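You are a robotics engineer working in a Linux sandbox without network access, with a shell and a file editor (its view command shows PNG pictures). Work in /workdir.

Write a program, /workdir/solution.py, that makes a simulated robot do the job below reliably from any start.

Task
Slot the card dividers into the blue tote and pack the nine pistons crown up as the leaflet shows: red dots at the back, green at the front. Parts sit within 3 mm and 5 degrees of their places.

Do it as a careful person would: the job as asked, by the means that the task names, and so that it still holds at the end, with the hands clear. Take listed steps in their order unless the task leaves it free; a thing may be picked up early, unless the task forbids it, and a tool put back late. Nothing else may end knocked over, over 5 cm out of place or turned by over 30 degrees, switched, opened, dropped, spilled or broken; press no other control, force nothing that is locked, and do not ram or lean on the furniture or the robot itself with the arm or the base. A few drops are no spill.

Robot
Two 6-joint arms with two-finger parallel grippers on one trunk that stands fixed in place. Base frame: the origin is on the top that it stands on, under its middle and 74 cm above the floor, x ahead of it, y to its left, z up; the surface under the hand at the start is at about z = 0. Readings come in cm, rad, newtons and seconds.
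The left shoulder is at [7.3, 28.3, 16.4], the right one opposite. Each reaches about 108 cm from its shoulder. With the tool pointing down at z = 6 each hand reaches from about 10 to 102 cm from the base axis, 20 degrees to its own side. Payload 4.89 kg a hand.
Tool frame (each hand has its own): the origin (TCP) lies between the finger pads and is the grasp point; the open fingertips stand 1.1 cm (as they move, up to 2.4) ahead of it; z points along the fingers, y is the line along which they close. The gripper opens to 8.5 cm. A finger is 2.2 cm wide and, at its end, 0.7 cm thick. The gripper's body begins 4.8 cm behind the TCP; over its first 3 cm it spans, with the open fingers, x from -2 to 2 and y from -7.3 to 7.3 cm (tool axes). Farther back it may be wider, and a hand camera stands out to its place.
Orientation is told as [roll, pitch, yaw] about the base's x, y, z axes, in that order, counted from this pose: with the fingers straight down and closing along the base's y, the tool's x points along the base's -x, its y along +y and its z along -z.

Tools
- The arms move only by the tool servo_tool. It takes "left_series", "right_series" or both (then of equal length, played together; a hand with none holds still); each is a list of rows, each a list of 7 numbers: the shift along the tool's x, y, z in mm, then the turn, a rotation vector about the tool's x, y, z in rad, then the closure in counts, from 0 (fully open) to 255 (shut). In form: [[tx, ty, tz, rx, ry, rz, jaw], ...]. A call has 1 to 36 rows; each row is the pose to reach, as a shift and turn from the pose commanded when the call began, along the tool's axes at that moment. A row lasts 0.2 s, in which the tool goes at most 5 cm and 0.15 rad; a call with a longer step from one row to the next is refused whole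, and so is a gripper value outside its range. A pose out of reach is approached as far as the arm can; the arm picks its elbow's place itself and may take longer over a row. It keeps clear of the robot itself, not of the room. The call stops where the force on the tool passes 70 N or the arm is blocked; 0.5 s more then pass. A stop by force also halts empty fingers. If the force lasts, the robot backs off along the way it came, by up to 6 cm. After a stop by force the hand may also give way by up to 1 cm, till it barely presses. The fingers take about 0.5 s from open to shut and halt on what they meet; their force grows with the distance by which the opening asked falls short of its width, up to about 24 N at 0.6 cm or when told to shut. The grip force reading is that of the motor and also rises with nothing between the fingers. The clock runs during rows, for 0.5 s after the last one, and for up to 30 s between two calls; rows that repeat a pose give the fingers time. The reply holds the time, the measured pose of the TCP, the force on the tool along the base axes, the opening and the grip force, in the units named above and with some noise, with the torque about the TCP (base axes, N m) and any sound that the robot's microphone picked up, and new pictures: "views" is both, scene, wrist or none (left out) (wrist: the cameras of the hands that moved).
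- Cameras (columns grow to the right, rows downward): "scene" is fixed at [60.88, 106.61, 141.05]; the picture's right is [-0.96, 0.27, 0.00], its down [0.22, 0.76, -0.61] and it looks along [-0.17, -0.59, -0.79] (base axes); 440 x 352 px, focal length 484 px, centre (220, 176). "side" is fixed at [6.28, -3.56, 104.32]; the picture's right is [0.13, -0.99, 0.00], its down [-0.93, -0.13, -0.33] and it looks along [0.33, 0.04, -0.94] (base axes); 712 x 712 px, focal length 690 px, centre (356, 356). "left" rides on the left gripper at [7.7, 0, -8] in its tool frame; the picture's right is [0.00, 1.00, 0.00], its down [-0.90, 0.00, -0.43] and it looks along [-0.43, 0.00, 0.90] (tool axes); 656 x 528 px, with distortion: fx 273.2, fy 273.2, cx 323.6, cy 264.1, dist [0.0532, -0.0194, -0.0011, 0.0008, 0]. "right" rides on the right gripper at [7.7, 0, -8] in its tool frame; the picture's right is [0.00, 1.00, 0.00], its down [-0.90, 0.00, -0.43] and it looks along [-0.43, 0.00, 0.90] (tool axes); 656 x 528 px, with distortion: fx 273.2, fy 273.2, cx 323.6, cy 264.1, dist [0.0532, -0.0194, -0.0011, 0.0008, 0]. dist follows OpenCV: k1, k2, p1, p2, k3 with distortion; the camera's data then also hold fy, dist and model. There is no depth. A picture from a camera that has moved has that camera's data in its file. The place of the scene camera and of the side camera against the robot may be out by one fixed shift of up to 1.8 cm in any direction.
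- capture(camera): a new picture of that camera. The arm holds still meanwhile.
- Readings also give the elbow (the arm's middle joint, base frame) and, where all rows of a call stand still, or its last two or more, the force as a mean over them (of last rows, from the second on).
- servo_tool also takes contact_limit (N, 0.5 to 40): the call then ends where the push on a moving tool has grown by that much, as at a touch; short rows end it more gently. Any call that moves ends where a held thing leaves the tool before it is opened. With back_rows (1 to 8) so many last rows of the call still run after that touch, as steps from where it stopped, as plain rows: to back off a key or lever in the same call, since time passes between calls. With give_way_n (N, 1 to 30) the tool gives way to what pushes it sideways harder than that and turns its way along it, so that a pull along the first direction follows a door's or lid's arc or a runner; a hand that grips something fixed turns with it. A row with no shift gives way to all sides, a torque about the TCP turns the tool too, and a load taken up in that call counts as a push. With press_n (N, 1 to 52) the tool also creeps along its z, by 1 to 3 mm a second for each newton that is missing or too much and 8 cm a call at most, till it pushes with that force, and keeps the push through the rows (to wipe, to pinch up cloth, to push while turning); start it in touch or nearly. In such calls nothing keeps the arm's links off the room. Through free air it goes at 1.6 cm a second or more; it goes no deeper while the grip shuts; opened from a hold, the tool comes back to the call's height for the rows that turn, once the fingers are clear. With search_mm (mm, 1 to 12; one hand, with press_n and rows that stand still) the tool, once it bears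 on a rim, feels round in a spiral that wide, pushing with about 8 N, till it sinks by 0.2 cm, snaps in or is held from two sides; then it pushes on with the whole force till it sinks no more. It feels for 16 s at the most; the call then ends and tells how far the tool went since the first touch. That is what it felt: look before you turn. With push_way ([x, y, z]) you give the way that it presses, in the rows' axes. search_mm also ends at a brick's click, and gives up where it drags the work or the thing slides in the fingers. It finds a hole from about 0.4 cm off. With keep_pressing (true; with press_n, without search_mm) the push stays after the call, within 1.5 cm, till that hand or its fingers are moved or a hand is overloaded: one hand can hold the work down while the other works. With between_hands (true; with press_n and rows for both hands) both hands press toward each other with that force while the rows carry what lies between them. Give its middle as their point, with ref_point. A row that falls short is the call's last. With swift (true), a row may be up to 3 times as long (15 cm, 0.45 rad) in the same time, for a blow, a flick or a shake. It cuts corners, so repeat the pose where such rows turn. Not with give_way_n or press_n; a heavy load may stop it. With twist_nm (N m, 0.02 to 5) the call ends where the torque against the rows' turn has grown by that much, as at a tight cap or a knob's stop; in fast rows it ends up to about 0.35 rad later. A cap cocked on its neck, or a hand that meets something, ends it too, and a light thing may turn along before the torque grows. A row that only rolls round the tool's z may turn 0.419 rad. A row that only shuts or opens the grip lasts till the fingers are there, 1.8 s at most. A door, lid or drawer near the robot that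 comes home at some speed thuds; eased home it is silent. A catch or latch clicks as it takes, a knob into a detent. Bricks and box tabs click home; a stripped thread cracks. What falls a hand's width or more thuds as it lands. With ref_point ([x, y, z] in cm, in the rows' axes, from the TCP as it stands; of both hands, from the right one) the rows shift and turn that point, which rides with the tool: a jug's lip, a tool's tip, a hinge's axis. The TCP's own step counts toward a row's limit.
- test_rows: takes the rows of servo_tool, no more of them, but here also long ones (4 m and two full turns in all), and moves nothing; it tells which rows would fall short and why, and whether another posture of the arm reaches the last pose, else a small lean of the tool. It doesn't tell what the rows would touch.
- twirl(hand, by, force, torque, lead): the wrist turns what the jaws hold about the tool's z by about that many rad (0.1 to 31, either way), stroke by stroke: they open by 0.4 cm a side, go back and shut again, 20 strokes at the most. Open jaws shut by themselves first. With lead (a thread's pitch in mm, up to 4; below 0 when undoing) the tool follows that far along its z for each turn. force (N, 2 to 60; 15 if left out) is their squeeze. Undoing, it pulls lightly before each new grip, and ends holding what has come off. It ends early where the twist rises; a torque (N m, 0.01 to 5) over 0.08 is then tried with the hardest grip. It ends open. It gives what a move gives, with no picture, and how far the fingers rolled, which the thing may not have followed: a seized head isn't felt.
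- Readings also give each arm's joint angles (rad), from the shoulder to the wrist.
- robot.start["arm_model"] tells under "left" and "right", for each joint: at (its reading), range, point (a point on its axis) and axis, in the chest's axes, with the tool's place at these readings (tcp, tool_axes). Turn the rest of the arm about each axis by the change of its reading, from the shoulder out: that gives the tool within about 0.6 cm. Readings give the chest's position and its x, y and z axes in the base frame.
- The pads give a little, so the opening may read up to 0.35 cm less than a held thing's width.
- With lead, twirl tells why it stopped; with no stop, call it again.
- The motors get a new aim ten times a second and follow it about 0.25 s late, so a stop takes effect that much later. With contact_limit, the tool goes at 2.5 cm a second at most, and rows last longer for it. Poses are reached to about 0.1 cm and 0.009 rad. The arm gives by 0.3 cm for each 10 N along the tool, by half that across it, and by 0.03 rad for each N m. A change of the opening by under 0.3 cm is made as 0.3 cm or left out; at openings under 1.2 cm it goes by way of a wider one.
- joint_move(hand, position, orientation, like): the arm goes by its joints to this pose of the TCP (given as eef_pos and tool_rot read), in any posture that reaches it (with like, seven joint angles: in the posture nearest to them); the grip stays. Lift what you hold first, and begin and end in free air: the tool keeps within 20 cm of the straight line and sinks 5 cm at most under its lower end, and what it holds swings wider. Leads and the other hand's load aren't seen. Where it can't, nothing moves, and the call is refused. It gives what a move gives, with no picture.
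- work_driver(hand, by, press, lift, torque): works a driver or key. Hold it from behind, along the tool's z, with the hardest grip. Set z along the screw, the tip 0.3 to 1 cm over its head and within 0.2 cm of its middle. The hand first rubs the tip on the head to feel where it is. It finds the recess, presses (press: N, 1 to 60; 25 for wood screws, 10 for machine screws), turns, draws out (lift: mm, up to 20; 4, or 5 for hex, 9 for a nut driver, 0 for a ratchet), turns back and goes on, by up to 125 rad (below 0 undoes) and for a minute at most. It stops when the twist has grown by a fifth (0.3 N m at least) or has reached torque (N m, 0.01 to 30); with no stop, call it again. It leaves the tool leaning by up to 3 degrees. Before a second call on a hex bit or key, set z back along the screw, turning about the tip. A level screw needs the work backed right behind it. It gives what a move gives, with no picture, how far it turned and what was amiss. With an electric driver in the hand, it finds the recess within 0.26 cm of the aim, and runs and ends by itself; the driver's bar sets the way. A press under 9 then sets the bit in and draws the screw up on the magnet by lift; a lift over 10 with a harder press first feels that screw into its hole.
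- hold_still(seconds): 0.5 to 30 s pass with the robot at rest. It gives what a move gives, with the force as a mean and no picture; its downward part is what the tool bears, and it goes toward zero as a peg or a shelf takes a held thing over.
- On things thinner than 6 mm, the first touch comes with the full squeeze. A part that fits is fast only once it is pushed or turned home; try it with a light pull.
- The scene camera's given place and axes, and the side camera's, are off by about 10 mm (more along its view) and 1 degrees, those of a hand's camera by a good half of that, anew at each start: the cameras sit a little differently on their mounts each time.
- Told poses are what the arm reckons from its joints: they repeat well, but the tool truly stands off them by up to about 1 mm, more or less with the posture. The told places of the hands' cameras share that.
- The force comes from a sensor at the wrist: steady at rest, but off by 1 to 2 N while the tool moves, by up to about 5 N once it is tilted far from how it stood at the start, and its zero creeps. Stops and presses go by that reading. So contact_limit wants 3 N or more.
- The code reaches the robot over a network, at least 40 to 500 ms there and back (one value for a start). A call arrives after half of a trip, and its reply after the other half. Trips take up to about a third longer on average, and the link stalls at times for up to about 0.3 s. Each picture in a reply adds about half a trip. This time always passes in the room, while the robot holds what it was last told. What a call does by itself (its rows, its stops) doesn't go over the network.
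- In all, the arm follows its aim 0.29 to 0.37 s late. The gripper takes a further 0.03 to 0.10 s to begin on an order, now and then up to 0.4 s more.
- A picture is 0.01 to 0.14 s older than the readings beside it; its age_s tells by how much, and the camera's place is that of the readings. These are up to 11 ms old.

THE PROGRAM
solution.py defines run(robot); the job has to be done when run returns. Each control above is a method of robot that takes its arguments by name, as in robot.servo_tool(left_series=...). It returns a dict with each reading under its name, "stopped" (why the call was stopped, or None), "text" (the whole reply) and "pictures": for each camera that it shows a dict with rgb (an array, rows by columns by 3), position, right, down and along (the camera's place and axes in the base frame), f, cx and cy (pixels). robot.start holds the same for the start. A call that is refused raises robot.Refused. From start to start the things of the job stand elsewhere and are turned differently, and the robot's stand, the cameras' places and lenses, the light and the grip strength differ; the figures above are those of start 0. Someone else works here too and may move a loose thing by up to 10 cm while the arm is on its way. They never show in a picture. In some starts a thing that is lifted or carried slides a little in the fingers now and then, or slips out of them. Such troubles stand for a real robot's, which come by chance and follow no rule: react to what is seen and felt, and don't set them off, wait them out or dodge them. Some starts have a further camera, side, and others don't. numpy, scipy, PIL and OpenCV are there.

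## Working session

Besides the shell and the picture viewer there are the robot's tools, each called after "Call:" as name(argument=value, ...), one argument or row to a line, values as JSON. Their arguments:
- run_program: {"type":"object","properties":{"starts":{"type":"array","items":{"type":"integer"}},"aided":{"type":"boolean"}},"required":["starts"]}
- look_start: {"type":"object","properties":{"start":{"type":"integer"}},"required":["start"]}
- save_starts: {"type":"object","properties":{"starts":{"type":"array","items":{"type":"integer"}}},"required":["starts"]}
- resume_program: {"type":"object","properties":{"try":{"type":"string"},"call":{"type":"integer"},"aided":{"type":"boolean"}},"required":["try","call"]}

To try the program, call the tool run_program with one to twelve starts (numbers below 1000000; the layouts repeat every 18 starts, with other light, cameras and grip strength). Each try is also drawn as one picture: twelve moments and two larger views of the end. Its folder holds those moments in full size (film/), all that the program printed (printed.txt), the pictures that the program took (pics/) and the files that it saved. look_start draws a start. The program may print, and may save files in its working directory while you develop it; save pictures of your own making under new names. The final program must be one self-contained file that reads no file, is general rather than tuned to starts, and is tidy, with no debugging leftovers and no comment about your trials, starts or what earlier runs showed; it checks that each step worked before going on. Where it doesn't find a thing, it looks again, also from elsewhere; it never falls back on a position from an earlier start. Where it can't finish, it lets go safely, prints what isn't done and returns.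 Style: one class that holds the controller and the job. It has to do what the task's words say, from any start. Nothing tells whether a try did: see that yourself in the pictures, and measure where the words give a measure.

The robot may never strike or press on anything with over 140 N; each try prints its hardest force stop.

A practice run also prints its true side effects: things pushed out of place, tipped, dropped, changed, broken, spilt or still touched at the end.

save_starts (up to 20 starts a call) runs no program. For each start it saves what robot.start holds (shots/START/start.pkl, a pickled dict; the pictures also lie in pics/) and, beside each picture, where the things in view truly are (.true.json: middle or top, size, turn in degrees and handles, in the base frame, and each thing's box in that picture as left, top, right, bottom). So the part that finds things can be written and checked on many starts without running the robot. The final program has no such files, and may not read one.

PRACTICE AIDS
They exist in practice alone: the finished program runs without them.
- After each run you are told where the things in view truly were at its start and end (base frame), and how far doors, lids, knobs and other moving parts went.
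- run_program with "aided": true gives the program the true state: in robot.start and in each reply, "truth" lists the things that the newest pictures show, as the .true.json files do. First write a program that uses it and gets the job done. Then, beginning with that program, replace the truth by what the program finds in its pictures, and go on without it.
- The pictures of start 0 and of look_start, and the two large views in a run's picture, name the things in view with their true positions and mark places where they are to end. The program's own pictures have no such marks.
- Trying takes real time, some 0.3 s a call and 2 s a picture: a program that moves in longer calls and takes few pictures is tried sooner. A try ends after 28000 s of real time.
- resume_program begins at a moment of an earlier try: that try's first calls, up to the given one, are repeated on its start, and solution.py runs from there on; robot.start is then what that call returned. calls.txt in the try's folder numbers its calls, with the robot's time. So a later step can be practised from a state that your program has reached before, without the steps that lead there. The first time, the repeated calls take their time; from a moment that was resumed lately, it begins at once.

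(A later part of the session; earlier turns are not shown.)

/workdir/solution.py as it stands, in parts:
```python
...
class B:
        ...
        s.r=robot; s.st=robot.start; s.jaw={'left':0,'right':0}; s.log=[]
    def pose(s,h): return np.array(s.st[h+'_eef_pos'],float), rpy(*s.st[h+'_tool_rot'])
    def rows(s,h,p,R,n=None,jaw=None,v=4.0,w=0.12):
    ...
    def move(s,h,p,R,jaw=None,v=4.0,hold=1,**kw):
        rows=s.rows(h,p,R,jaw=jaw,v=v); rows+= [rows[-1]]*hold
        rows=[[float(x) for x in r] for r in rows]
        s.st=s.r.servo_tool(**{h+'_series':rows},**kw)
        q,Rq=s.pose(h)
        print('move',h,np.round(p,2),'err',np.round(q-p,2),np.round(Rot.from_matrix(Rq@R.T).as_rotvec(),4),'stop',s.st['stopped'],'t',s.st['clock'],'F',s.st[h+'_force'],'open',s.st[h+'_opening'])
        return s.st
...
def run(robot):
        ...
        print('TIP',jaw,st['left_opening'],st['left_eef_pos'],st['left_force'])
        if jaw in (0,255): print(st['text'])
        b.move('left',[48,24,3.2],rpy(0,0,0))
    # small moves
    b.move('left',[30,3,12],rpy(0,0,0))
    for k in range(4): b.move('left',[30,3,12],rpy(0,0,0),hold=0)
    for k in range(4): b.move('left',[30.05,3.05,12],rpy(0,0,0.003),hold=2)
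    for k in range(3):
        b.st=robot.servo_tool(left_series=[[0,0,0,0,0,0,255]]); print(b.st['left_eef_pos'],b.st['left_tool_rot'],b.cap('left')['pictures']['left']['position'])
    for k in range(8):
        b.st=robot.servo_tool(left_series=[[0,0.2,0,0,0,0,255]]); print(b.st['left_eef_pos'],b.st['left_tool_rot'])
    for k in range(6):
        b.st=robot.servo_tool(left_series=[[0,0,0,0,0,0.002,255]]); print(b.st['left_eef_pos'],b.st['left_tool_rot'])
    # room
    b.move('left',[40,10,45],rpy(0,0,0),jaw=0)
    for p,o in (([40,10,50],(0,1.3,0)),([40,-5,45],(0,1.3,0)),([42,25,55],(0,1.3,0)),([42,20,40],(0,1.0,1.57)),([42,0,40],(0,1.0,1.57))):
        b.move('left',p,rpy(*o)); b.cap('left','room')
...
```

View /workdir/dev/a.png

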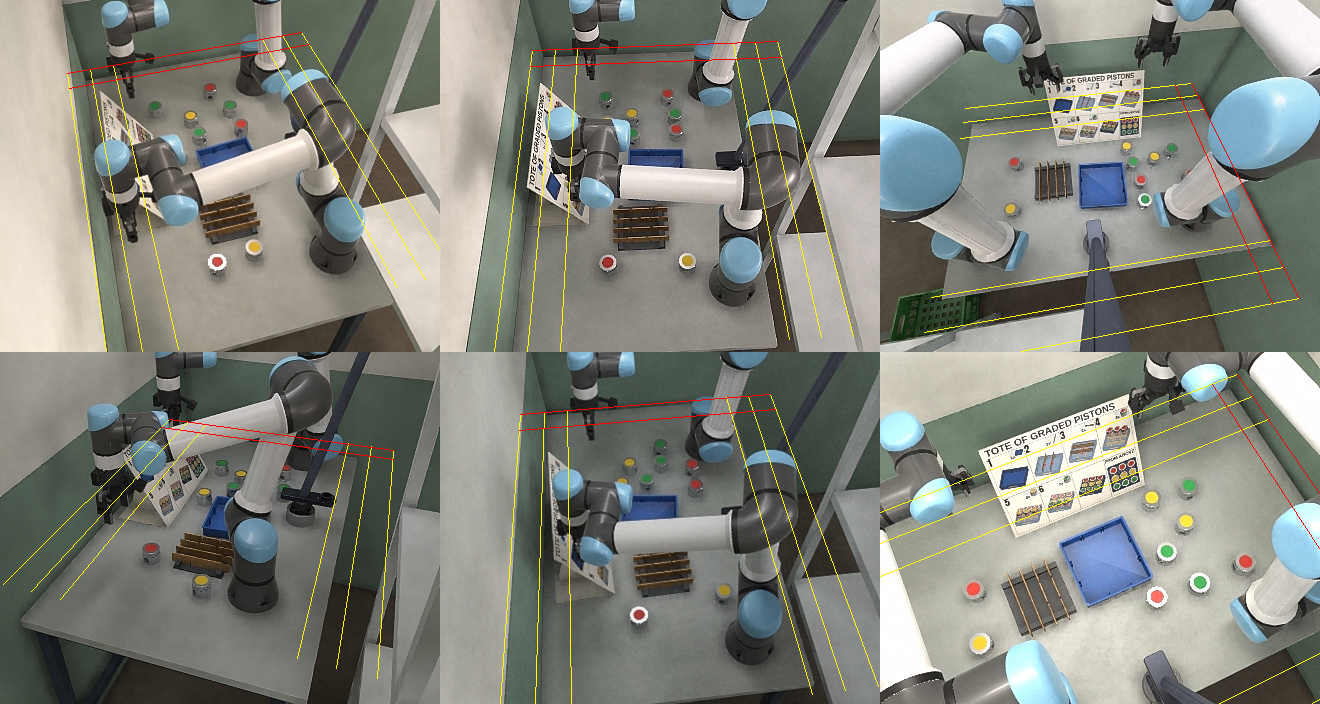

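```bash
cd /workdir; cat > dev/t4.py <<'EOF'
import sys; sys.path.insert(0,'dev')
from v0 import *
import json
def wb(rgb):
    px=rgb[::4,::4].reshape(-1,3).astype(np.float32); top=px.max(1)
    grey=px[(top>70)&(top<245)&(px.min(1)>0.72*top)]; m=np.median(grey/grey.mean(1,keepdims=True),0)
    return rgb.astype(np.float32)/m, m
log=pickle.load(open('runs/003_start0/log.pkl','rb'))
import collections
for idx in (1,2,3,8,12):
    tag,h,r,st=log[idx]; im,m=wb(r['pictures'][h]['rgb']); hsv=cv2.cvtColor(im.astype(np.float32),cv2.COLOR_RGB2HSV)
    print(idx,h,m)
    ok=(hsv[...,1]>0.22)&(hsv[...,2]>45)
    H=np.histogram2d(hsv[...,0][ok],hsv[...,1][ok],bins=[np.arange(0,361,10),np.arange(0.2,1.01,0.1)])[0]
    print('   ',{int(i*10):[int(v) for v in H[i]] for i in range(36) if H[i].sum()>250})
for s in range(18):
    d=pickle.load(open(f'shots/{s}/start.pkl','rb'))
    print(s,[(np.round(wb(d['pictures'][h]['rgb'])[1],2).tolist(),int(np.median(d['pictures'][h]['rgb']))) for h in ('left','right')])
a=cv2.imread('runs/003_start0/pics/036_left.png'); b=cv2.imread('runs/003_start0/pics/032_left.png'); c=cv2.imread('runs/003_start0/pics/029_left.png')
z=lambda im,x,y,w,h,s: np.clip(1.4*cv2.resize(im[y:y+h,x:x+w],None,fx=s,fy=s,interpolation=cv2.INTER_CUBIC),0,255).astype('uint8')
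cv2.imwrite('dev/a.png',np.hstack([z(a,470,25,110,110,4),z(b,550,240,106,110,4),z(a,320,180,110,110,4)]))
EOF
python3 dev/t4.py
```

```text
1 right [1.0588236  1.0177215  0.92378044]
    {0: [118, 182, 113, 158, 856, 327, 0, 0], 20: [669, 382, 378, 1230, 205, 14, 2, 0], 30: [137, 178, 482, 2185, 461, 132, 69, 2], 40: [75, 121, 113, 167, 220, 653, 23, 0], 130: [63, 103, 214, 829, 114, 0, 0, 0], 200: [211, 2083, 1412, 0, 0, 0, 0, 0], 210: [496, 17, 0, 0, 0, 161, 26, 3], 220: [636, 687, 1545, 11324, 2413, 2524, 294, 101], 230: [227, 97, 1, 0, 0, 0, 0, 0], 350: [111, 104, 41, 9, 0, 0, 0, 0]}
2 left [0.9921875 1.0292888 0.977459 ]
    {0: [121, 182, 140, 116, 330, 616, 0, 0], 20: [466, 724, 272, 79, 5, 0, 0, 0], 30: [884, 474, 457, 343, 277, 23, 0, 0], 40: [175, 208, 207, 213, 242, 1074, 161, 0], 110: [190, 141, 118, 248, 5, 0, 0, 0], 120: [90, 95, 141, 973, 22, 0, 0, 0], 130: [86, 101, 131, 507, 683, 0, 0, 0], 200: [91, 326, 387, 0, 0, 0, 0, 0], 210: [1575, 710, 2, 5, 98, 1490, 160, 7], 220: [662, 663, 4085, 11684, 2577, 723, 72, 9]}
3 left [0.993007   1.0283688  0.97674423]
    {0: [151, 302, 306, 172, 633, 2459, 0, 0], 20: [222, 324, 298, 1468, 298, 3, 0, 0], 30: [528, 616, 2642, 7685, 3639, 153, 1, 0], 40: [121, 225, 246, 288, 272, 1293, 508, 0], 120: [54, 74, 95, 35, 2, 0, 0, 0], 130: [63, 89, 145, 538, 1211, 0, 0, 0], 210: [756, 55, 22, 94, 1898, 4402, 1760, 19], 220: [586, 2172, 19507, 20321, 5073, 2794, 505, 19]}
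8 left [0.993007  1.0272241 0.9787439]
    {20: [78, 174, 533, 2607, 309, 3, 0, 0], 30: [82, 287, 6737, 12814, 3057, 224, 21, 0], 210: [57, 45, 79, 438, 5658, 23781, 5991, 96], 220: [755, 2126, 45961, 55228, 12353, 11657, 1356, 50]}
12 left [0.99577165 1.0266393  0.9760766 ]
    {20: [157, 344, 312, 1163, 1039, 2, 0, 0], 30: [358, 1121, 6033, 17593, 11798, 224, 0, 0], 210: [474, 119, 169, 826, 12282, 4354, 271, 104], 220: [417, 1486, 3193, 23051, 30018, 2481, 770, 251]}
0 [([0.9900000095367432, 1.0499999523162842, 0.9800000190734863], 104), ([1.059999942779541, 1.0099999904632568, 0.9200000166893005], 110)]
1 [([0.9900000095367432, 1.0299999713897705, 0.9800000190734863], 127), ([0.9599999785423279, 1.0499999523162842, 0.9900000095367432], 127)]
2 [([1.0099999904632568, 1.0199999809265137, 0.9599999785423279], 111), ([0.9700000286102295, 1.0700000524520874, 0.9599999785423279], 98)]
3 [([1.0099999904632568, 1.0099999904632568, 0.9800000190734863], 117), ([1.0299999713897705, 1.0199999809265137, 0.949999988079071], 109)]
4 [([1.0099999904632568, 1.0099999904632568, 0.9700000286102295], 108), ([0.9900000095367432, 1.0299999713897705, 0.9800000190734863], 98)]
5 [([1.0, 1.0199999809265137, 0.9700000286102295], 116), ([0.9900000095367432, 1.0099999904632568, 0.9900000095367432], 111)]
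6 [([0.9900000095367432, 1.0199999809265137, 0.9800000190734863], 135), ([1.0099999904632568, 1.0299999713897705, 0.949999988079071], 110)]
7 [([1.0499999523162842, 1.0399999618530273, 0.9100000262260437], 144), ([1.0399999618530273, 1.0299999713897705, 0.9300000071525574], 133)]
8 [([0.9800000190734863, 1.0399999618530273, 0.9800000190734863], 111), ([1.0099999904632568, 1.0199999809265137, 0.9700000286102295], 128)]
9 [([1.0299999713897705, 1.0199999809265137, 0.9399999976158142], 105), ([1.0299999713897705, 1.0399999618530273, 0.9200000166893005], 93)]
10 [([1.0399999618530273, 1.0299999713897705, 0.9300000071525574], 124), ([1.0299999713897705, 1.0299999713897705, 0.9399999976158142], 112)]
11 [([0.9900000095367432, 1.0199999809265137, 0.9900000095367432], 107), ([1.0, 1.0199999809265137, 0.9700000286102295], 97)]
12 [([1.0499999523162842, 1.0399999618530273, 0.9100000262260437], 100), ([1.0800000429153442, 1.0199999809265137, 0.8999999761581421], 116)]
13 [([0.9200000166893005, 1.059999942779541, 0.9900000095367432], 113), ([0.9900000095367432, 1.0399999618530273, 0.9700000286102295], 105)]
14 [([0.9900000095367432, 1.0199999809265137, 0.9900000095367432], 126), ([0.9599999785423279, 1.0800000429153442, 0.9599999785423279], 120)]
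15 [([1.0399999618530273, 1.0199999809265137, 0.9399999976158142], 138), ([0.9900000095367432, 1.0299999713897705, 0.9800000190734863], 135)]
16 [([0.9900000095367432, 1.0399999618530273, 0.9599999785423279], 103), ([1.0099999904632568, 1.0299999713897705, 0.9599999785423279], 140)]
17 [([1.0299999713897705, 1.0399999618530273, 0.9200000166893005], 113), ([1.0399999618530273, 1.0199999809265137, 0.9300000071525574], 91)]
```

View /workdir/dev/a.png

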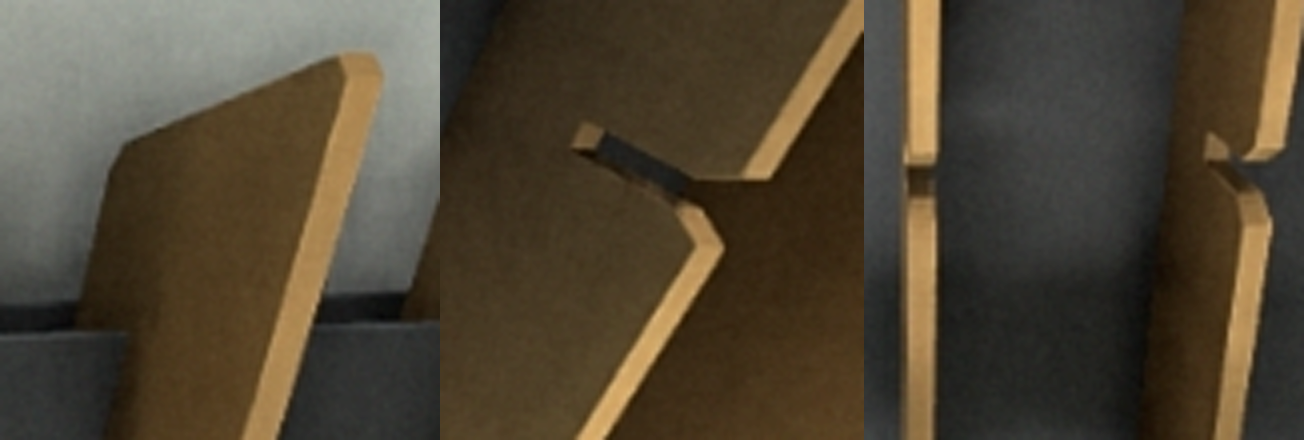

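```bash
cd /workdir; cat > dev/main.py <<'EOF'
"""Slot four card dividers into the blue tote and pack nine graded pistons.

Lengths are in cm, angles in rad. A pose is [x, y, z, roll, pitch, yaw]; a hand
with no roll or pitch points straight down. Everything is found with the hand
cameras, whose mounts are first calibrated on the tote's outline.
"""
from itertools import product
from types import SimpleNamespace

import cv2
import numpy as np
from scipy import ndimage
from scipy.optimize import least_squares
from scipy.spatial import ConvexHull
from scipy.spatial.transform import Rotation

# The robot.
SIDE = {"left": 1, "right": -1}
TOOL_AXES = np.array([-1.0, 1.0, -1.0])     # the tool's axes in the hand's upright frame
WRIST_OFFSET = 13.3                         # from the plane of an arm to its tool
CAMERA_OFFSET = 7.7
OPENINGS = [0.0, 1.04, 2.12, 4.15, 5.51, 6.23, 7.25, 8.53]
JAW_COUNTS = [255, 225, 190, 130, 90, 70, 40, 0]
TIP_AHEAD = [2.40, 2.41, 2.39, 2.23, 1.99, 1.84, 1.53, 1.08]
WIDE_OPEN = 8.53
FINGER_HALF = 1.1
CARRY_Z = 12.5
SURVEY_Z = 38.0

# The parts.
TOTE_HALF, RIM_HALF, RIM_Z, FLOOR_Z = 9.85, 10.15, 3.8, 0.3
CELL = 6.4
CARD_HALF, CARD_HEIGHT, CARD_THICK, CARD_REST_Z = 9.4, 3.4, 0.3, 4.0
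PISTON_RADIUS, PISTON_HEIGHT, DOT_RADIUS = 2.8, 4.8, 1.85
ROWS = {"red": CELL, "yellow": 0.0, "green": -CELL}     # along the tote, front to back

# Hue range, least saturation and the channel weights that set a colour off from grey.
COLOURS = {
    "blue": (207, 240, 0.30, (-1, 0, 1)),
    "card": (17, 43, 0.28, (1, 0, -1)),
    "red": (-20, 14, 0.28, (1, -1, 0)),
    "yellow": (40, 64, 0.28, (0.5, 0.5, -1)),
    "green": (100, 160, 0.28, (-1, 1, 0)),
}


def wrap(angle, period=2 * np.pi):
    return (angle + period / 2) % period - period / 2


def bearing(angle):
    return np.array([np.cos(angle), np.sin(angle)])


def level(xy, z, yaw=0.0):
    return np.array([xy[0], xy[1], z, 0.0, 0.0, yaw])


def matrix(pose):
    frame = np.eye(4)
    frame[:3, :3] = Rotation.from_euler("xyz", pose[3:]).as_matrix()
    frame[:3, 3] = pose[:3]
    return frame


def pose_of(frame):
    return np.r_[frame[:3, 3], Rotation.from_matrix(frame[:3, :3]).as_euler("xyz")]


def transform(frame, points):
    return np.asarray(points, float) @ frame[:3, :3].T + frame[:3, 3]


def rounded_square(half, radius, z):
    return [[*((half - radius) * np.sqrt(2) * bearing((k + 0.5) * np.pi / 2)
               + radius * bearing((k + j / 3) * np.pi / 2)), z]
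            for k in range(4) for j in range(4)]


# Convex outlines. The origin is the middle of the tote's foot (x towards its back),
# of a divider's top edge (x along it), and of a piston's crown.
TOTE_SHAPE = np.array(rounded_square(RIM_HALF, 0.7, RIM_Z) + rounded_square(RIM_HALF, 0.7, 3.5)
                      + rounded_square(TOTE_HALF, 0.4, 0.0))
CARD_SHAPE = np.array([[end * (CARD_HALF - inset), face * CARD_THICK / 2, -drop]
                       for end in (-1, 1) for face in (-1, 1)
                       for inset, drop in ((0.25, 0), (0, 0.25), (0, CARD_HEIGHT - 0.25),
                                           (0.25, CARD_HEIGHT))])
DOT_SHAPE = np.array([[*(DOT_RADIUS * bearing(k * np.pi / 24)), 0.0] for k in range(48)])


class TotePacker:
    """Drives one arm at a time while the other waits folded up over its base."""

    def __init__(self, robot):
        self.robot = robot
        self.state = robot.start
        self.base = {hand: np.array(robot.start["arm_model"][hand]["point"][0][:2])
                     for hand in SIDE}
        self.jaw = {hand: 0 for hand in SIDE}
        self.hand = None
        self.mounts = {}
        self.tote = None
        self.pistons = []
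        self.rest = None
        self.held = None

    # ------------------------------------------------------------------ motion

    def heading(self, xy):
        """Direction of the working arm's plane when its tool is over xy."""
        dx, dy = xy[:2] - self.base[self.hand]
        swing = np.arcsin(min(1.0, WRIST_OFFSET / np.hypot(dx, dy)))
        return np.arctan2(dy, dx) + SIDE[self.hand] * swing

    def unwound(self, pose):
        """The pose with its yaw counted the way the last wrist joint can turn."""
        pose = np.array(pose, float)
        heading = self.heading(pose)
        pose[5] = heading + wrap(pose[5] - heading)
        return pose

    def pose(self):
        return self.unwound([*self.state[self.hand + "_eef_pos"],
                             *self.state[self.hand + "_tool_rot"]])

    def opening(self):
        return self.state[self.hand + "_opening"]

    def path(self, waypoints):
        """Poses, one a row, that ease from each waypoint to the next."""
        here, poses = self.pose(), []
        for goal in map(self.unwound, waypoints):
            step = goal - here
            count = int(max(np.linalg.norm(step[:3]) / 3.0, np.linalg.norm(step[3:]) / 0.09)) + 2
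            shares = np.arange(1, count + 1) / count
            poses += [here + step * s * s * (3 - 2 * s) for s in shares] + [goal]
            here = goal
        return poses

    def series(self, poses):
        """The rows that take the working hand through these poses."""
        back = np.linalg.inv(matrix(self.pose()))
        rows = []
        for pose in poses:
            step = back @ matrix(pose)
            turn = Rotation.from_matrix(step[:3, :3]).as_rotvec()
            row = np.r_[10 * step[:3, 3] * TOOL_AXES, turn * TOOL_AXES]
            rows.append(row.tolist() + [self.jaw[self.hand]])
        return {self.hand + "_series": rows}

    def set_jaw(self, opening):
        self.jaw[self.hand] = int(round(np.interp(opening, OPENINGS, JAW_COUNTS)))

    def can_reach(self, *waypoints):
        if any(abs(self.unwound(pose)[5] - self.heading(pose)) > 2.8 for pose in waypoints):
            return False
        poses = self.path(waypoints)
        picks = np.unique(np.linspace(0, len(poses) - 1, 30).round().astype(int))
        reply = self.robot.test_rows(**self.series([poses[k] for k in picks]))
        return "fall short" not in reply["text"]

    def go(self, *waypoints, opening=None):
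        """Move through free air and check that the hand arrived."""
        if opening is not None:
            self.set_jaw(opening)
        poses = self.path(waypoints)
        poses.append(poses[-1])
        while poses:
            turned = np.abs(np.array(poses)[:36, 5] - self.pose()[5]) > 2.8
            count = int(np.argmax(turned)) if turned.any() else 36
            self.state = self.robot.servo_tool(**self.series(poses[:count]))
            if self.state["stopped"]:
                raise RuntimeError(f"a move was stopped: {self.state['stopped']}")
            poses = poses[count:]
        miss = self.pose() - self.unwound(waypoints[-1])
        if np.linalg.norm(miss[:3]) > 0.6 or np.abs(wrap(miss[3:])).max() > 0.04:
            raise RuntimeError(f"the {self.hand} hand fell short of its goal")

    def go_to_any(self, poses, opening=None):
        """Go to the first of these poses that the arm can reach; tell whether there was one."""
        for pose in poses:
            if self.can_reach(pose):
                self.go(pose, opening=opening)
                return True
        return False

    def feel(self, goal, step, force):
        """Move straight to the goal but stop at a touch; tell whether there was one."""
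        here = self.pose()
        way = self.unwound(goal) - here
        count = int(np.clip(np.ceil(np.linalg.norm(way[:3]) / step), 1, 35))
        poses = [here + way * min(1.0, k / count) for k in range(1, count + 2)]
        self.state = self.robot.servo_tool(**self.series(poses), contact_limit=force)
        return bool(self.state["stopped"])

    def work_jaw(self, opening):
        self.set_jaw(opening)
        self.state = self.robot.servo_tool(**{
            self.hand + "_series": [[0, 0, 0, 0, 0, 0, self.jaw[self.hand]]] * 3})

    def raised(self, z, pose=None):
        pose = self.pose() if pose is None else np.array(pose, float)
        pose[2] = max(pose[2], z)
        return pose

    def hub(self, z):
        """A pose over the working arm's own half of the table."""
        xy = np.array([32.0, 20.0 * SIDE[self.hand]])
        return level(xy, z, self.heading(xy))

    def park(self):
        """Stand the working arm up, with its shoulder turned away from the table."""
        heading = -1.2 * SIDE[self.hand]
        xy = (self.base[self.hand] + 20 * bearing(heading)
              + WRIST_OFFSET * bearing(heading - SIDE[self.hand] * np.pi / 2))
        self.go(self.hub(SURVEY_Z), self.hub(60.0), level(xy, 72.0, heading), opening=WIDE_OPEN)

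    def use(self, hand):
        """Make this hand the working one."""
        if hand != self.hand:
            self.park()
            self.hand = hand
            self.go(self.hub(60.0), self.hub(SURVEY_Z))
        if hand not in self.mounts:
            self.calibrate()
            self.survey()

    # ------------------------------------------------------------------ vision

    def look(self):
        """A white-balanced picture from the working hand."""
        picture = self.robot.capture(camera=self.hand)["pictures"][self.hand]
        rgb = picture["rgb"].astype(np.float32)
        pixels = rgb[::4, ::4].reshape(-1, 3)
        top = pixels.max(axis=1)
        grey = pixels[(top > 70) & (top < 245) & (pixels.min(axis=1) > 0.72 * top)]
        if len(grey) > 100:
            rgb /= np.median(grey / grey.mean(axis=1, keepdims=True), axis=0)
        told = np.eye(4)
        axes = np.array([picture["right"], picture["down"], picture["along"]]).T
        told[:3, :3] = Rotation.from_matrix(axes).as_matrix()
        told[:3, 3] = picture["position"]
        lens = np.array([[picture["f"], 0, picture["cx"] - 0.5],
                         [0, picture.get("fy", picture["f"]), picture["cy"] - 0.5], [0, 0, 1]])
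        return SimpleNamespace(
            rgb=rgb, hsv=cv2.cvtColor(cv2.GaussianBlur(rgb, (0, 0), 0.6), cv2.COLOR_RGB2HSV),
            lens=lens, dist=np.array(picture.get("dist", np.zeros(5)), float), told=told,
            camera=told @ matrix(self.mounts.get(self.hand, np.zeros(6))), hand=matrix(self.pose()))

    @staticmethod
    def project(view, points):
        local = (np.asarray(points, float) - view.camera[:3, 3]) @ view.camera[:3, :3]
        x, y = (local[:, :2] / np.maximum(local[:, 2:], 0.1)).T
        k1, k2, p1, p2, k3 = view.dist
        r2 = np.minimum(x * x + y * y, 3.0)
        radial = 1 + r2 * (k1 + r2 * (k2 + r2 * k3))
        bent = np.c_[x * radial + 2 * p1 * x * y + p2 * (r2 + 2 * x * x),
                     y * radial + 2 * p2 * x * y + p1 * (r2 + 2 * y * y)]
        return bent * np.diag(view.lens)[:2] + view.lens[:2, 2]

    @staticmethod
    def sample(image, pixels):
        return ndimage.map_coordinates(image, [pixels[..., 1], pixels[..., 0]], order=1,
                                       mode="nearest")

    @staticmethod
    def in_picture(view, pixels, margin=3):
        size = np.array(view.rgb.shape[1::-1])
        return ((pixels >= margin) & (pixels <= size - 1 - margin)).all(axis=-1)

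    @staticmethod
    def mask(view, colour):
        low, high, saturation, _ = COLOURS[colour]
        return (((view.hsv[..., 0] - low) % 360 <= high - low) & (view.hsv[..., 1] > saturation)
                & (view.hsv[..., 2] > 32)).astype(np.float32)

    @staticmethod
    def tint(view, colour):
        return view.rgb @ np.float32(COLOURS[colour][3])

    def blobs(self, view, colour, z, gap, beside_tote=False):
        """Patches of a colour as points on the level z; those within the gap are joined."""
        rows, columns = np.nonzero(self.mask(view, colour))
        if len(rows) < 20:
            return []
        flat = cv2.undistortPoints(np.c_[columns, rows].astype(float)[:, None], view.lens,
                                   view.dist)[:, 0]
        rays = np.c_[flat, np.ones(len(flat))] @ view.camera[:3, :3].T
        rays = rays[rays[:, 2] < -0.2]
        points = view.camera[:2, 3] + rays[:, :2] * (z - view.camera[2, 3]) / rays[:, 2:]
        points = points[(points[:, 0] > -5) & (np.abs(points) < 70).all(axis=1)]
        if beside_tote:
            points = points[self.off_tote(points) > 0]
        cells = ((points + 70) * 5).astype(int)
        grid = np.zeros((700, 700), np.uint8)
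        grid[cells[:, 0], cells[:, 1]] = 1
        width = int(gap * 5) + 1
        labels = ndimage.label(cv2.dilate(grid, np.ones((width, width), np.uint8)),
                               np.ones((3, 3)))[0][cells[:, 0], cells[:, 1]]
        found = [points[labels == k] for k in np.nonzero(np.bincount(labels) >= 20)[0]]
        return sorted(found, key=len, reverse=True)

    @staticmethod
    def box(points):
        """Middle, length, width and direction of the least rectangle round the points."""
        middle, (length, width), degrees = cv2.minAreaRect(points.astype(np.float32))
        if width > length:
            length, width, degrees = width, length, degrees + 90
        return np.array(middle), length, width, wrap(np.radians(degrees), np.pi)

    def trace(self, view, shape, colour, frame, reach):
        """Find the colour's edge within reach (pixels) of the outline of a placed shape.

        Returns the outline's points that have an edge (in the shape's frame), the edge's
        pixels and outward normals, and the number of points that were in the picture.
        """
        offsets = transform(frame, shape) - view.camera[:3, 3]
        ring = ConvexHull(offsets[:, :2] / -offsets[:, 2:]).vertices
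        points, along = [], []
        for start, end in zip(shape[ring], shape[np.roll(ring, -1)]):
            count = int(np.linalg.norm(end - start) / 0.3) + 1
            points += [start + (end - start) * (k + 0.5) / count for k in range(count)]
            along += [(end - start) * 0.01 / count] * count
        points = np.array(points)
        pixels = self.project(view, transform(frame, points))
        tangents = self.project(view, transform(frame, points + along)) - pixels
        normals = tangents[:, ::-1] * [-1, 1] / np.linalg.norm(tangents, axis=1, keepdims=True)
        shown = self.in_picture(view, pixels)

        steps = np.arange(-reach - 2, reach + 2.1, 0.5)
        member = self.sample(self.mask(view, colour),
                             pixels[:, None] + steps[:, None] * normals[:, None]) > 0.5
        runs = np.lib.stride_tricks.sliding_window_view(member, 8, axis=1)
        edges = runs[..., 1:4].all(axis=2) & ~runs[..., 4:].any(axis=2)
        distances = np.where(edges, steps[3:-4] + 0.25, np.inf)
        shift = distances[np.arange(len(points)), np.abs(distances).argmin(axis=1)]
        good = shown & np.isfinite(shift)
        points, normals = points[good], normals[good]
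        pixels = pixels[good] + shift[good, None] * normals

        tint, window = self.tint(view, colour), np.linspace(-2, 2, 9)
        for _ in range(3):
            profile = self.sample(tint, pixels[:, None] + window[:, None] * normals[:, None])
            contrast = profile[:, 0] - profile[:, -1]
            filled = (profile - profile[:, -1:]) / np.maximum(contrast, 1)[:, None]
            inside = (filled[:, 1:] + filled[:, :-1]).sum(axis=1) / 4
            pixels = pixels + np.clip(inside - 2, -1, 1)[:, None] * normals
        good = (contrast > 12) & self.in_picture(view, pixels)
        return points[good], pixels[good], normals[good], int(shown.sum())

    def misfit(self, view, frame, traced):
        points, pixels, normals, _ = traced
        return ((self.project(view, transform(frame, points)) - pixels) * normals).sum(axis=1)

    def fit(self, view, shape, colour, pose, spread, reach=10, parent=np.eye(4)):
        """Fit a shape's pose (within the parent frame) to its outline in the picture.

        spread tells how far each part of the pose may be off; 0 holds it fixed. Returns the
        pose, the outline's points that match, and their share of those in the picture.
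        """
        spread = np.array(spread, float)
        free = np.diag(spread)[:, spread > 0]
        change = np.zeros(free.shape[1])
        for within in (reach, reach / 2, 3, 2):
            traced = self.trace(view, shape, colour, parent @ matrix(pose + free @ change), within)
            if len(traced[0]) < 8:
                return pose, traced[0][:0], 0.0

            def misses(c):
                return self.misfit(view, parent @ matrix(pose + free @ c), traced)

            change = least_squares(lambda c: np.r_[misses(c), 0.3 * c], change, loss="cauchy",
                                   f_scale=within / 5, max_nfev=25).x
        matched = traced[0][np.abs(misses(change)) < 0.8]
        return pose + free @ change, matched, len(matched) / traced[3]

    # ------------------------------------------------------------- finding things

    def off_tote(self, points):
        """How far these points lie outside the tote's rim."""
        local = (np.asarray(points)[..., :2] - self.tote[:2]) @ matrix(self.tote)[:2, :2]
        return np.abs(local).max(axis=-1) - RIM_HALF

    def in_tote(self, x, y, z=0.0, yaw=0.0):
        return pose_of(matrix(self.tote) @ matrix(level((x, y), z, yaw)))

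    def fit_tote(self, view, guess, reach=10):
        pose, matched, _ = self.fit(view, TOTE_SHAPE, "blue", guess, [2, 2, 0, 0, 0, 0.2], reach)
        sides = (np.abs(matched[:, :2]) > TOTE_HALF - 0.1).sum(axis=0)
        if sides.min() < 25:
            return False
        self.tote = pose
        return True

    def spot_tote(self, view):
        """Find the tote anywhere in the picture, keeping what is known of its front."""
        for points in self.blobs(view, "blue", RIM_Z, 0.6)[:4]:
            middle, length, width, yaw = self.box(points)
            if 2 * RIM_HALF - 2 < width and length < 2 * RIM_HALF + 4:
                known = 0.0 if self.tote is None else self.tote[5]
                self.tote = level(middle, 0.0, known + wrap(yaw - known, np.pi / 2))
                return True
        return False

    def overviews(self):
        """Poses from which the camera looks down on the table, the middle first."""
        side = SIDE[self.hand]
        return [np.array([x, y * side, SURVEY_Z, 0, pitch, 0])
                for x, y, pitch in ((36, 0, 0.3), (38, 28, 0.3), (36, -24, 0.3), (44, 0, 0.1))]

    def search_tote(self):
        for pose in self.overviews():
            if self.go_to_any([pose]) and self.spot_tote(self.look()):
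                return
        raise RuntimeError("the tote is not in sight")

    def measure_tote(self, yaw=None):
        """Measure the tote from over its middle; look from higher up if it has been moved."""
        yaw = self.pose()[5] if yaw is None else yaw
        for _ in range(3):
            self.go(level(self.tote, CARRY_Z + 2, yaw))
            view = self.look()
            if self.fit_tote(view, self.tote):
                return view
            self.go(level(self.tote, SURVEY_Z, yaw))
            if not self.spot_tote(self.look()):
                self.search_tote()
        raise RuntimeError("the tote's outline is not clear")

    def calibrate(self):
        """Find how the working hand's camera really sits, from several views of the tote."""
        for _ in range(3):
            self.search_tote()
            views = []
            for ahead, z, yaw in ((3, 34, 0), (0, 19, 1.5), (6, 16, 0), (0, 19, -1.5)):
                if self.go_to_any([level(self.tote[:2] + [ahead, 0], z, yaw)], WIDE_OPEN):
                    views.append(self.look())
            if len(views) < 3:
                continue
            mount, tote = np.zeros(6), self.tote
            for reach in (40, 20, 6, 2):
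                traces = [self.trace(view, TOTE_SHAPE, "blue", matrix(tote), reach)
                          for view in views]

                def misses(x):
                    for view in views:
                        view.camera = view.told @ matrix(x[:6])
                    frame = matrix(level(x[6:8], 0.0, x[8]))
                    return [self.misfit(view, frame, t) for view, t in zip(views, traces)]

                x = least_squares(lambda x: np.concatenate(misses(x) + [x[:3] / 3, x[3:6] * 30]),
                                  np.r_[mount, tote[[0, 1, 5]]], loss="cauchy", f_scale=reach / 4,
                                  x_scale=[1, 1, 1, 0.05, 0.05, 0.05, 1, 1, 0.1], max_nfev=40).x
                mount, tote, left = x[:6], level(x[6:8], 0.0, x[8]), misses(x)
            if all((np.abs(m) < 1).sum() > 0.5 * t[3] > 50 for m, t in zip(left, traces)):
                self.mounts[self.hand], self.tote = mount, tote
                return
        raise RuntimeError(f"the {self.hand} camera could not be calibrated")

    def find_front(self):
        """Turn the tote's frame so that its front is the wall that bears the label."""
        for quarter in (0, 2, 1, 3) * 2:
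            self.fit_tote(self.look(), self.tote)
            wall = self.tote + [0, 0, 0, 0, 0, quarter * np.pi / 2]
            eye = wall[:2] - (TOTE_HALF + 8) * bearing(wall[5])
            poses = [level(eye + CAMERA_OFFSET * bearing(wall[5] + turn), 18.0, wall[5] + turn)
                     for turn in (0, 0.8, -0.8, 1.5, -1.5)]
            if not self.go_to_any(poses):
                continue
            view = self.look()
            if not self.fit_tote(view, self.tote):
                self.measure_tote()
                continue
            wall = self.tote + [0, 0, 0, 0, 0, quarter * np.pi / 2]
            blue, shares = self.mask(view, "blue"), []
            for span in (np.linspace(-2.5, 2.5, 21), np.r_[-8:-5:0.3, 5:8:0.3]):
                spots = [[-TOTE_HALF, y, z] for y in span for z in (1.2, 1.5, 1.8)]
                pixels = self.project(view, transform(matrix(wall), spots))
                shares.append(self.sample(blue, pixels).mean())
            if shares[0] < 0.35 and shares[1] > 0.6:
                self.tote = wall
                return
        raise RuntimeError("the tote's FRONT label is not in sight")

    def see_pistons(self, view, z=PISTON_HEIGHT):
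        """The upright pistons in this picture whose crowns are at the height z."""
        found = []
        for colour in ROWS:
            for points in self.blobs(view, colour, z, 0.3):
                middle, length, width, _ = self.box(points)
                if not 1.2 * DOT_RADIUS < width <= length < 2.4 * DOT_RADIUS:
                    continue
                pose, _, share = self.fit(view, DOT_SHAPE, colour, level(middle, z),
                                          [1, 1, 0.1, 0, 0, 0], 6)
                if share > 0.6 and abs(pose[2] - z) < 0.5:
                    found.append(SimpleNamespace(colour=colour, pose=pose))
        return found

    def note_pistons(self, view):
        """Bring the list of loose pistons up to date; return those in this picture."""
        seen = [p for p in self.see_pistons(view) if self.off_tote(p.pose) > 0]
        self.pistons = seen + [p for p in self.pistons if all(
            np.linalg.norm(p.pose[:2] - q.pose[:2]) > 4 for q in seen)]
        return seen

    def note_rest(self, view):
        """Note where the dividers stand outside the tote."""
        for points in self.blobs(view, "card", CARD_REST_Z, 3.4, beside_tote=True):
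            middle, length, width, yaw = self.box(points)
            if 2 * CARD_HALF - 2 < length < 2 * CARD_HALF + 3 and width < 15:
                self.rest = level(middle, CARD_REST_Z, yaw)
                return

    def survey(self):
        for pose in self.overviews()[:3]:
            if self.go_to_any([pose], WIDE_OPEN):
                view = self.look()
                self.note_pistons(view)
                self.note_rest(view)

    def see_dividers(self, view):
        """The dividers that stand in the rest, and whether their notches point up."""
        found = []
        tint = self.tint(view, "card")
        for points in self.blobs(view, "card", CARD_REST_Z, 0.8, beside_tote=True):
            middle, length, width, yaw = self.box(points)
            if abs(length - 2 * CARD_HALF) > 1.5 or width > 3.5:
                continue
            across = bearing(yaw + np.pi / 2)
            across *= np.sign((middle - view.camera[:2, 3]) @ across)
            guess = level(middle + across * (width - CARD_THICK) / 2, CARD_REST_Z, yaw)
            pose, _, share = self.fit(view, CARD_SHAPE, "card", guess, [1, 1, 0, 0.02, 0, 0.1], 5)
            if share < 0.4:
                continue

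            def edge_tint(places):
                pixels = self.project(view, transform(matrix(pose), [[x, 0, 0] for x in places]))
                return self.sample(tint, pixels)

            plain = np.median(edge_tint(np.linspace(-7, 7, 29)))
            dips = [edge_tint(np.linspace(-0.5, 0.5, 21) + x).min() for x in (-CELL / 2, CELL / 2)]
            found.append(SimpleNamespace(pose=pose, notches_up=max(dips) < 0.72 * plain))
        return found

    # ------------------------------------------------------------------ handling

    def see_held(self, view):
        """Measure how the held part sits in the fingers."""
        held = self.held
        if abs(self.opening() - held.width) > 0.4:
            raise RuntimeError("the part has left the fingers")
        pose, matched, _ = self.fit(view, held.shape, held.colour, held.pose, held.spread, 14,
                                    view.hand)
        if len(matched) < 28:
            raise RuntimeError("the held part is not where it should be")
        held.pose = pose

    def hand_for(self, goal):
        """The hand's pose that puts the held part at the goal."""
        return pose_of(matrix(goal) @ np.linalg.inv(matrix(self.held.pose)))

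    def take(self, part, shape, colour, width, spread):
        """Shut the fingers on a part, check the grip and lift it."""
        self.work_jaw(0.0 if width < 1 else width - 1.2)
        sits = pose_of(np.linalg.inv(matrix(self.pose())) @ matrix(part))
        sits[1] = 0.0
        self.held = SimpleNamespace(pose=sits, shape=shape, colour=colour, width=width,
                                    spread=spread)
        self.see_held(self.look())
        self.go(self.raised(CARRY_Z))

    def let_go(self, opening):
        self.work_jaw(opening)
        self.held = None
        self.go(self.raised(CARRY_Z))

    def lower_into_tote(self, goal, height):
        """Feel the held part down until it stands on the tote's floor."""
        seated = self.hand_for(goal)
        above = seated + [0, 0, RIM_Z - FLOOR_Z + 0.5, 0, 0, 0]
        self.go(self.raised(CARRY_Z, seated), above)
        touched = self.feel(seated - [0, 0, 0.3, 0, 0, 0], 0.15, 5)
        proud = self.pose()[2] - seated[2]
        print("lowered", touched, round(proud, 2), self.state[self.hand + "_force"], self.state["stopped"])
        if proud > 0.25:
            raise RuntimeError(f"the part stopped {proud:.1f} cm above the tote's floor")

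    # ------------------------------------------------------------------ dividers

    def pick_divider(self, notches_up):
        for _ in range(4):
            if self.rest is None:
                self.survey()
                continue
            self.go(level(self.rest[:2] + 2 * bearing(self.rest[5]), 16.0, self.rest[5]),
                    opening=WIDE_OPEN)
            dividers = [d.pose for d in self.see_dividers(self.look()) if d.notches_up == notches_up]
            if not dividers:
                self.rest = None
                continue
            card = min(dividers, key=self.off_tote)
            grasp = level(card[:2] - bearing(card[5]), CARD_REST_Z + 0.3, card[5])
            self.go(self.raised(8.0, grasp), opening=1.8)
            card, matched, _ = self.fit(self.look(), CARD_SHAPE, "card", card, [0.3, 0.3, 0, 0.02, 0, 0.03], 5)
            if len(matched) < 40:
                self.go(self.raised(CARRY_Z))
                continue
            grasp = level(card[:2] - bearing(card[5]), CARD_REST_Z + 0.3, card[5])
            if self.feel(grasp, 0.3, 5):
                self.go(self.raised(CARRY_Z))
                continue
            self.take(card, CARD_SHAPE, "card", CARD_THICK, [0.5, 0.1, 0.3, 0.005, 0.05, 0.01])
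            return
        raise RuntimeError("no divider of that kind could be taken")

    def slot_divider(self, lengthwise, offset):
        self.pick_divider(notches_up=lengthwise)
        turn = 0.0 if lengthwise else np.pi / 2
        heading = self.heading(self.tote)
        yaw = heading + wrap(self.tote[5] + turn - heading, np.pi)
        self.see_held(self.measure_tote(yaw))
        x, y = (0.0, offset) if lengthwise else (offset, 0.0)
        goal = self.in_tote(x, y, FLOOR_Z + CARD_HEIGHT, turn)
        goal[5] = yaw + wrap(goal[5] - yaw, np.pi)
        self.lower_into_tote(goal, CARD_HEIGHT)
        self.let_go(1.6)

    # ------------------------------------------------------------------- pistons

    def grasps(self, piston):
        """Poses that take the piston by the top of its flank, the roomiest first."""
        xy = piston.pose[:2]
        others = np.array([p.pose[:2] for p in self.pistons if p is not piston] + [[1e3, 0]])
        posts = np.array([*self.base.values(), [2.0, 0.0]])
        options = []
        for lean, yaw in product((0.0,), np.arange(-np.pi, np.pi, np.pi / 12)):
            fingers = np.array([xy + bearing(yaw) * a + bearing(yaw + np.pi / 2) * b
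                                for a in (-FINGER_HALF, FINGER_HALF) for b in (-4.4, 4.4)])
            room = min(np.linalg.norm(fingers[:, None] - others, axis=2).min() - PISTON_RADIUS,
                       self.off_tote(fingers).min() + 0.8)
            bulk = np.array([xy - 9.5 * bearing(yaw), xy + 7.3 * bearing(yaw + np.pi / 2),
                             xy - 7.3 * bearing(yaw + np.pi / 2)])
            berth = np.linalg.norm(bulk[:, None] - posts, axis=2).min()
            cost = (abs(wrap(yaw - self.heading(self.tote))) * 0.3 - min(room, 2.0)
                    - 0.5 * min(berth, 14.0))
            tips = level(xy, piston.pose[2] - 1.0 + FINGER_HALF * abs(lean), yaw)
            tips[4] = lean
            ahead = np.interp(2 * PISTON_RADIUS, OPENINGS, TIP_AHEAD)
            if room > 0.3:
                options.append((cost, pose_of(matrix(tips) @ matrix(level((0, 0), ahead)))))
        return [pose for _, pose in sorted(options, key=lambda option: option[0])]

    def hands_for(self, xy):
        near, far = sorted(SIDE, key=lambda hand: np.linalg.norm(xy[:2] - self.base[hand]))
        if np.linalg.norm(xy[:2] - self.base[near]) < 24:
            return [far, near]
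        return [near, far]

    def pick_piston(self, colour):
        for _ in range(6):
            loose = [p for p in self.pistons if p.colour == colour]
            if not loose:
                self.survey()
                continue
            piston = min(loose, key=lambda p: (self.hands_for(p.pose)[0] != self.hand,
                                               self.off_tote(p.pose)))
            hand = self.hands_for(piston.pose)[0]
            if hand != self.hand:
                self.use(hand)
                continue
            grasp = next((g for g in self.grasps(piston)
                          if self.can_reach(self.raised(CARRY_Z, g), g)), None)
            if grasp is None:
                raise RuntimeError("no grasp")
            self.go(self.raised(CARRY_Z, grasp), opening=7.2)
            self.pistons.remove(piston)
            seen = [p for p in self.note_pistons(self.look()) if p.colour == colour
                    and np.linalg.norm(p.pose[:2] - piston.pose[:2]) < 1]
            if not seen:
                continue
            grasp[:2] += seen[0].pose[:2] - piston.pose[:2]
            if self.feel(grasp, 0.4, 5):
                self.go(self.raised(CARRY_Z))
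                continue
            self.pistons.remove(seen[0])
            self.take(level(seen[0].pose, PISTON_HEIGHT, grasp[5]), DOT_SHAPE, colour, 2 * PISTON_RADIUS,
                      [0.5, 0.1, 0.3, 0.005, 0.05, 0])
            return
        raise RuntimeError(f"no {colour} piston could be taken")

    def pack_piston(self, colour, offset):
        self.pick_piston(colour)
        heading = self.heading(self.tote)
        yaw = heading + wrap(self.tote[5] + np.pi / 4 - heading, np.pi / 2)
        self.see_held(self.measure_tote(yaw))
        goal = self.in_tote(ROWS[colour], offset, FLOOR_Z + PISTON_HEIGHT)
        goal[5] = yaw
        self.lower_into_tote(goal, PISTON_HEIGHT)
        self.let_go(6.5)

    # ----------------------------------------------------------------------- job

    def run(self):
        for self.hand in ("left", "right"):
            self.go(self.raised(SURVEY_Z))
        self.park()
        self.hand = "left"
        self.use("left")
        self.measure_tote(0.0)
        self.find_front()
        for lengthwise, offset in product((True, False), (-CELL / 2, CELL / 2)):
            self.slot_divider(lengthwise, offset)
        for colour, offset in product(ROWS, (-CELL, 0.0, CELL)):
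            self.pack_piston(colour, offset)
        self.go(self.hub(SURVEY_Z))


def run(robot):
    TotePacker(robot).run()
EOF
cat > dev/debug.py <<'EOF'


# ---- development harness
import pickle as _pk, time as _time, traceback as _tb
np.set_printoptions(precision=3, suppress=True, linewidth=200)
class _Spy:
    def __init__(s, robot): s._r=robot; s.start=robot.start; s.Refused=robot.Refused; s.n=0; s.truth=robot.start.get('truth'); s.log=[]
    def __getattr__(s, name):
        def call(**kw):
            r=getattr(s._r,name)(**kw); s.n+=1
            if name=='capture': s.truth=r.get('truth')
            if r.get('stopped') and 'contact_limit' not in kw: print('   !!',s.n,name,r['stopped'])
            if name=='test_rows' and 'fall short' in r['text']: print('   test',s.n,r['text'][:150])
            for k in r:
                if 'sound' in k or 'heard' in k: print('   SOUND',s.n,k,r[k])
            s.log.append((s.n,name,kw if name!='test_rows' else None,{k:({c:{a:b for a,b in p.items() if a!='rgb'} for c,p in v.items()} if k=='pictures' else v) for k,v in r.items()}))
            return r
        return call
def _hook(name, after):
    if not hasattr(TotePacker,name): return
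    f=getattr(TotePacker,name)
    def g(self,*a,**k):
        try: r=f(self,*a,**k)
        except RuntimeError as e:
            print('   [%d] %s raised %s'%(self.robot.n,name,e)); raise
        m=after(self,r,a)
        if m: print('   [%d] %s:'%(self.robot.n,name),*m)
        return r
    setattr(TotePacker,name,g)
def _true_held(s):
    if not s.robot.truth or s.held is None: return ''
    P=transform(matrix(s.pose())@matrix(s.held.pose),[[0,0,-1.7 if s.held.colour=='card' else -2.4]])[0]
    o=min(s.robot.truth,key=lambda o:np.linalg.norm(np.array(o['centre'])-P))
    return 'err',np.round(P-o['centre'],2),o['name'][:6],o['tilt']
_hook('calibrate',lambda s,r,a:(s.hand,s.mounts[s.hand],s.tote))
_hook('survey',lambda s,r,a:([(p.colour[0],*np.round(p.pose[:2],1).tolist()) for p in s.pistons],s.rest))
_hook('find_front',lambda s,r,a:(s.tote,))
_hook('measure_tote',lambda s,r,a:(s.tote[[0,1,5]],))
_hook('see_dividers',lambda s,r,a:([(np.round(d.pose[[0,1,5]],2).tolist(),bool(d.notches_up)) for d in r],))
_hook('see_held',lambda s,r,a:(s.hand,s.held.colour,s.held.pose,s.opening(),*_true_held(s)) if s.held else None)
_hook('feel',lambda s,r,a:(r,'short',np.round(s.pose()-s.unwound(a[0]),3),s.state[s.hand+'_force'],s.state[s.hand+'_torque']))
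def run(robot):
    spy=_Spy(robot); t=_time.time()
    try: TotePacker(spy).run()
    except Exception: print(_tb.format_exc()[-1500:])
    _pk.dump(spy.log,open('log.pkl','wb'))
    print('real time',round(_time.time()-t),'cpu',round(_time.process_time()),'calls',spy.n)
EOF
cat dev/main.py dev/debug.py > solution.py; python3 -c "import solution"
```

```text
(no output)
```

Call:
run_program(
  starts=[0],
  aided=true,
)

```text
start 0: the program ran to its end; ended at 81 s after 45 calls; force stops 0; side effects: tote divider3 is still touched; picture: runs/005_start0/film.png
truly, at the start (base frame, cm): blue piston tote middle [28.2, -0.1, 1.9], turned -86.0 degrees; card divider middle [34.7, 25.9, 2.3], turned -90.0 degrees; card divider middle [34.7, 22.3, 2.3], turned -90.0 degrees; card divider middle [34.7, 18.7, 2.3], turned -90.0 degrees; card divider middle [34.7, 15.1, 2.3], turned -90.0 degrees; red-dot piston middle [19.1, -16.8, 2.4], turned -51.0 degrees; red-dot piston middle [43.2, 37.4, 2.4], turned -43.0 degrees; red-dot piston middle [25.4, -39.9, 2.4], turned -14.0 degrees; yellow-dot piston middle [36.7, -26.5, 2.4], turned 51.0 degrees; yellow-dot piston middle [44.9, -8.9, 2.4], turned 81.0 degrees; yellow-dot piston middle [30.6, 35.5, 2.4], turned -102.0 degrees; green-dot piston middle [35.6, -17.0, 2.4], turned -146.0 degrees; green-dot piston middle [49.1, -35.6, 2.4], turned -95.0 degrees; green-dot piston middle [20.3, -27.8, 2.4], turned 93.0 degrees; tote leaflet middle [62.8, -3.9, 13.3], turned -92.0 degrees; divider rest middle [34.7, 20.5, 1.0], turned -90.0 degrees
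truly, at the end (base frame, cm): blue piston tote middle [28.2, -0.1, 1.9], turned -85.0 degrees; card divider middle [34.7, 25.9, 2.3], turned -90.0 degrees; card divider middle [34.7, 22.3, 2.3], turned -90.0 degrees; card divider middle [34.7, 18.7, 2.3], turned -90.0 degrees; card divider middle [28.5, -3.3, 5.2], turned -85.0 degrees; red-dot piston middle [19.1, -16.8, 2.4], turned -51.0 degrees; red-dot piston middle [43.2, 37.4, 2.4], turned -43.0 degrees; red-dot piston middle [25.4, -39.9, 2.4], turned -14.0 degrees; yellow-dot piston middle [36.7, -26.5, 2.4], turned 51.0 degrees; yellow-dot piston middle [44.9, -8.9, 2.4], turned 81.0 degrees; yellow-dot piston middle [30.6, 35.5, 2.4], turned -102.0 degrees; green-dot piston middle [35.6, -17.0, 2.4], turned -146.0 degrees; green-dot piston middle [49.1, -35.6, 2.4], turned -95.0 degrees; green-dot piston middle [20.3, -27.8, 2.4], turned 93.0 degrees; divider rest middle [34.7, 20.5, 1.0], turned -90.0 degrees; tote leaflet middle [62.8, -3.9, 13.3], turned -92.0 degrees
   [18] calibrate: left [-0.55   0.423  1.203  0.002  0.     0.004] [28.243 -0.052  0.     0.     0.     0.077]
   [27] survey: [('r', 19.2, -16.8), ('r', 25.6, -39.9), ('y', 45.0, -8.8), ('g', 20.3, -27.8), ('r', 43.3, 37.5), ('y', 30.7, 35.6), ('g', 35.7, -17.2), ('y', 36.8, -26.5), ('g', 49.3, -35.6)] [34.76  19.1    4.     0.     0.     0.003]
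   [29] measure_tote: [28.251 -0.032  0.078]
   [33] find_front: [28.367 -0.02   0.     0.     0.     0.08 ]
   [35] see_dividers: [([34.82, 25.97, 0.0], False), ([34.82, 22.38, 0.0], False), ([34.83, 15.15, -0.0], True), ([34.82, 18.79, -0.0], True)]
   [38] feel: False short [ 0.027  0.004  0.04  -0.007  0.003 -0.007] [-0.4, -0.1, 0.2] [0.03, -0.08, 0.01]
   [40] see_held: left card [ 0.924  0.057 -0.421 -0.003 -0.018 -0.   ] 0.29 err [ 0.06  0.09 -0.08] card d 0
   [43] measure_tote: [28.261 -0.06   0.077]
   [43] see_held: left card [ 0.933  0.049 -0.45  -0.002 -0.017 -0.001] 0.29 err [ 0.1   0.03 -0.12] card d 0
   [45] feel: True short [ 0.021  0.033  3.274  0.004 -0.001  0.008] [-0.4, 0.0, 0.0] [0.02, -0.06, -0.01]
lowered True 2.97 [-0.4, 0.0, 0.0] stopped in row 10 (left hand): the force on the tool changed by as much as was asked; the commanded pose now lies on the row's line, as far along as the tool got
Traceback (most recent call last):
  File "solution.py", line 763, in run
    try: TotePacker(spy).run()
         ~~~~~~~~~~~~~~~~~~~^^
  File "solution.py", line 712, in run
    self.slot_divider(lengthwise, offset)
    ~~~~~~~~~~~~~~~~~^^^^^^^^^^^^^^^^^^^^
  File "solution.py", line 625, in slot_divider
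    self.lower_into_tote(goal, CARD_HEIGHT)
    ~~~~~~~~~~~~~~~~~~~~^^^^^^^^^^^^^^^^^^^
  File "solution.py", line 586, in lower_into_tote
    raise RuntimeError(f"the part stopped {proud:.1f} cm above the tote's floor")
RuntimeError: the part stopped 3.0 cm above the tote's floor

real time 36 cpu 2 calls 45
```

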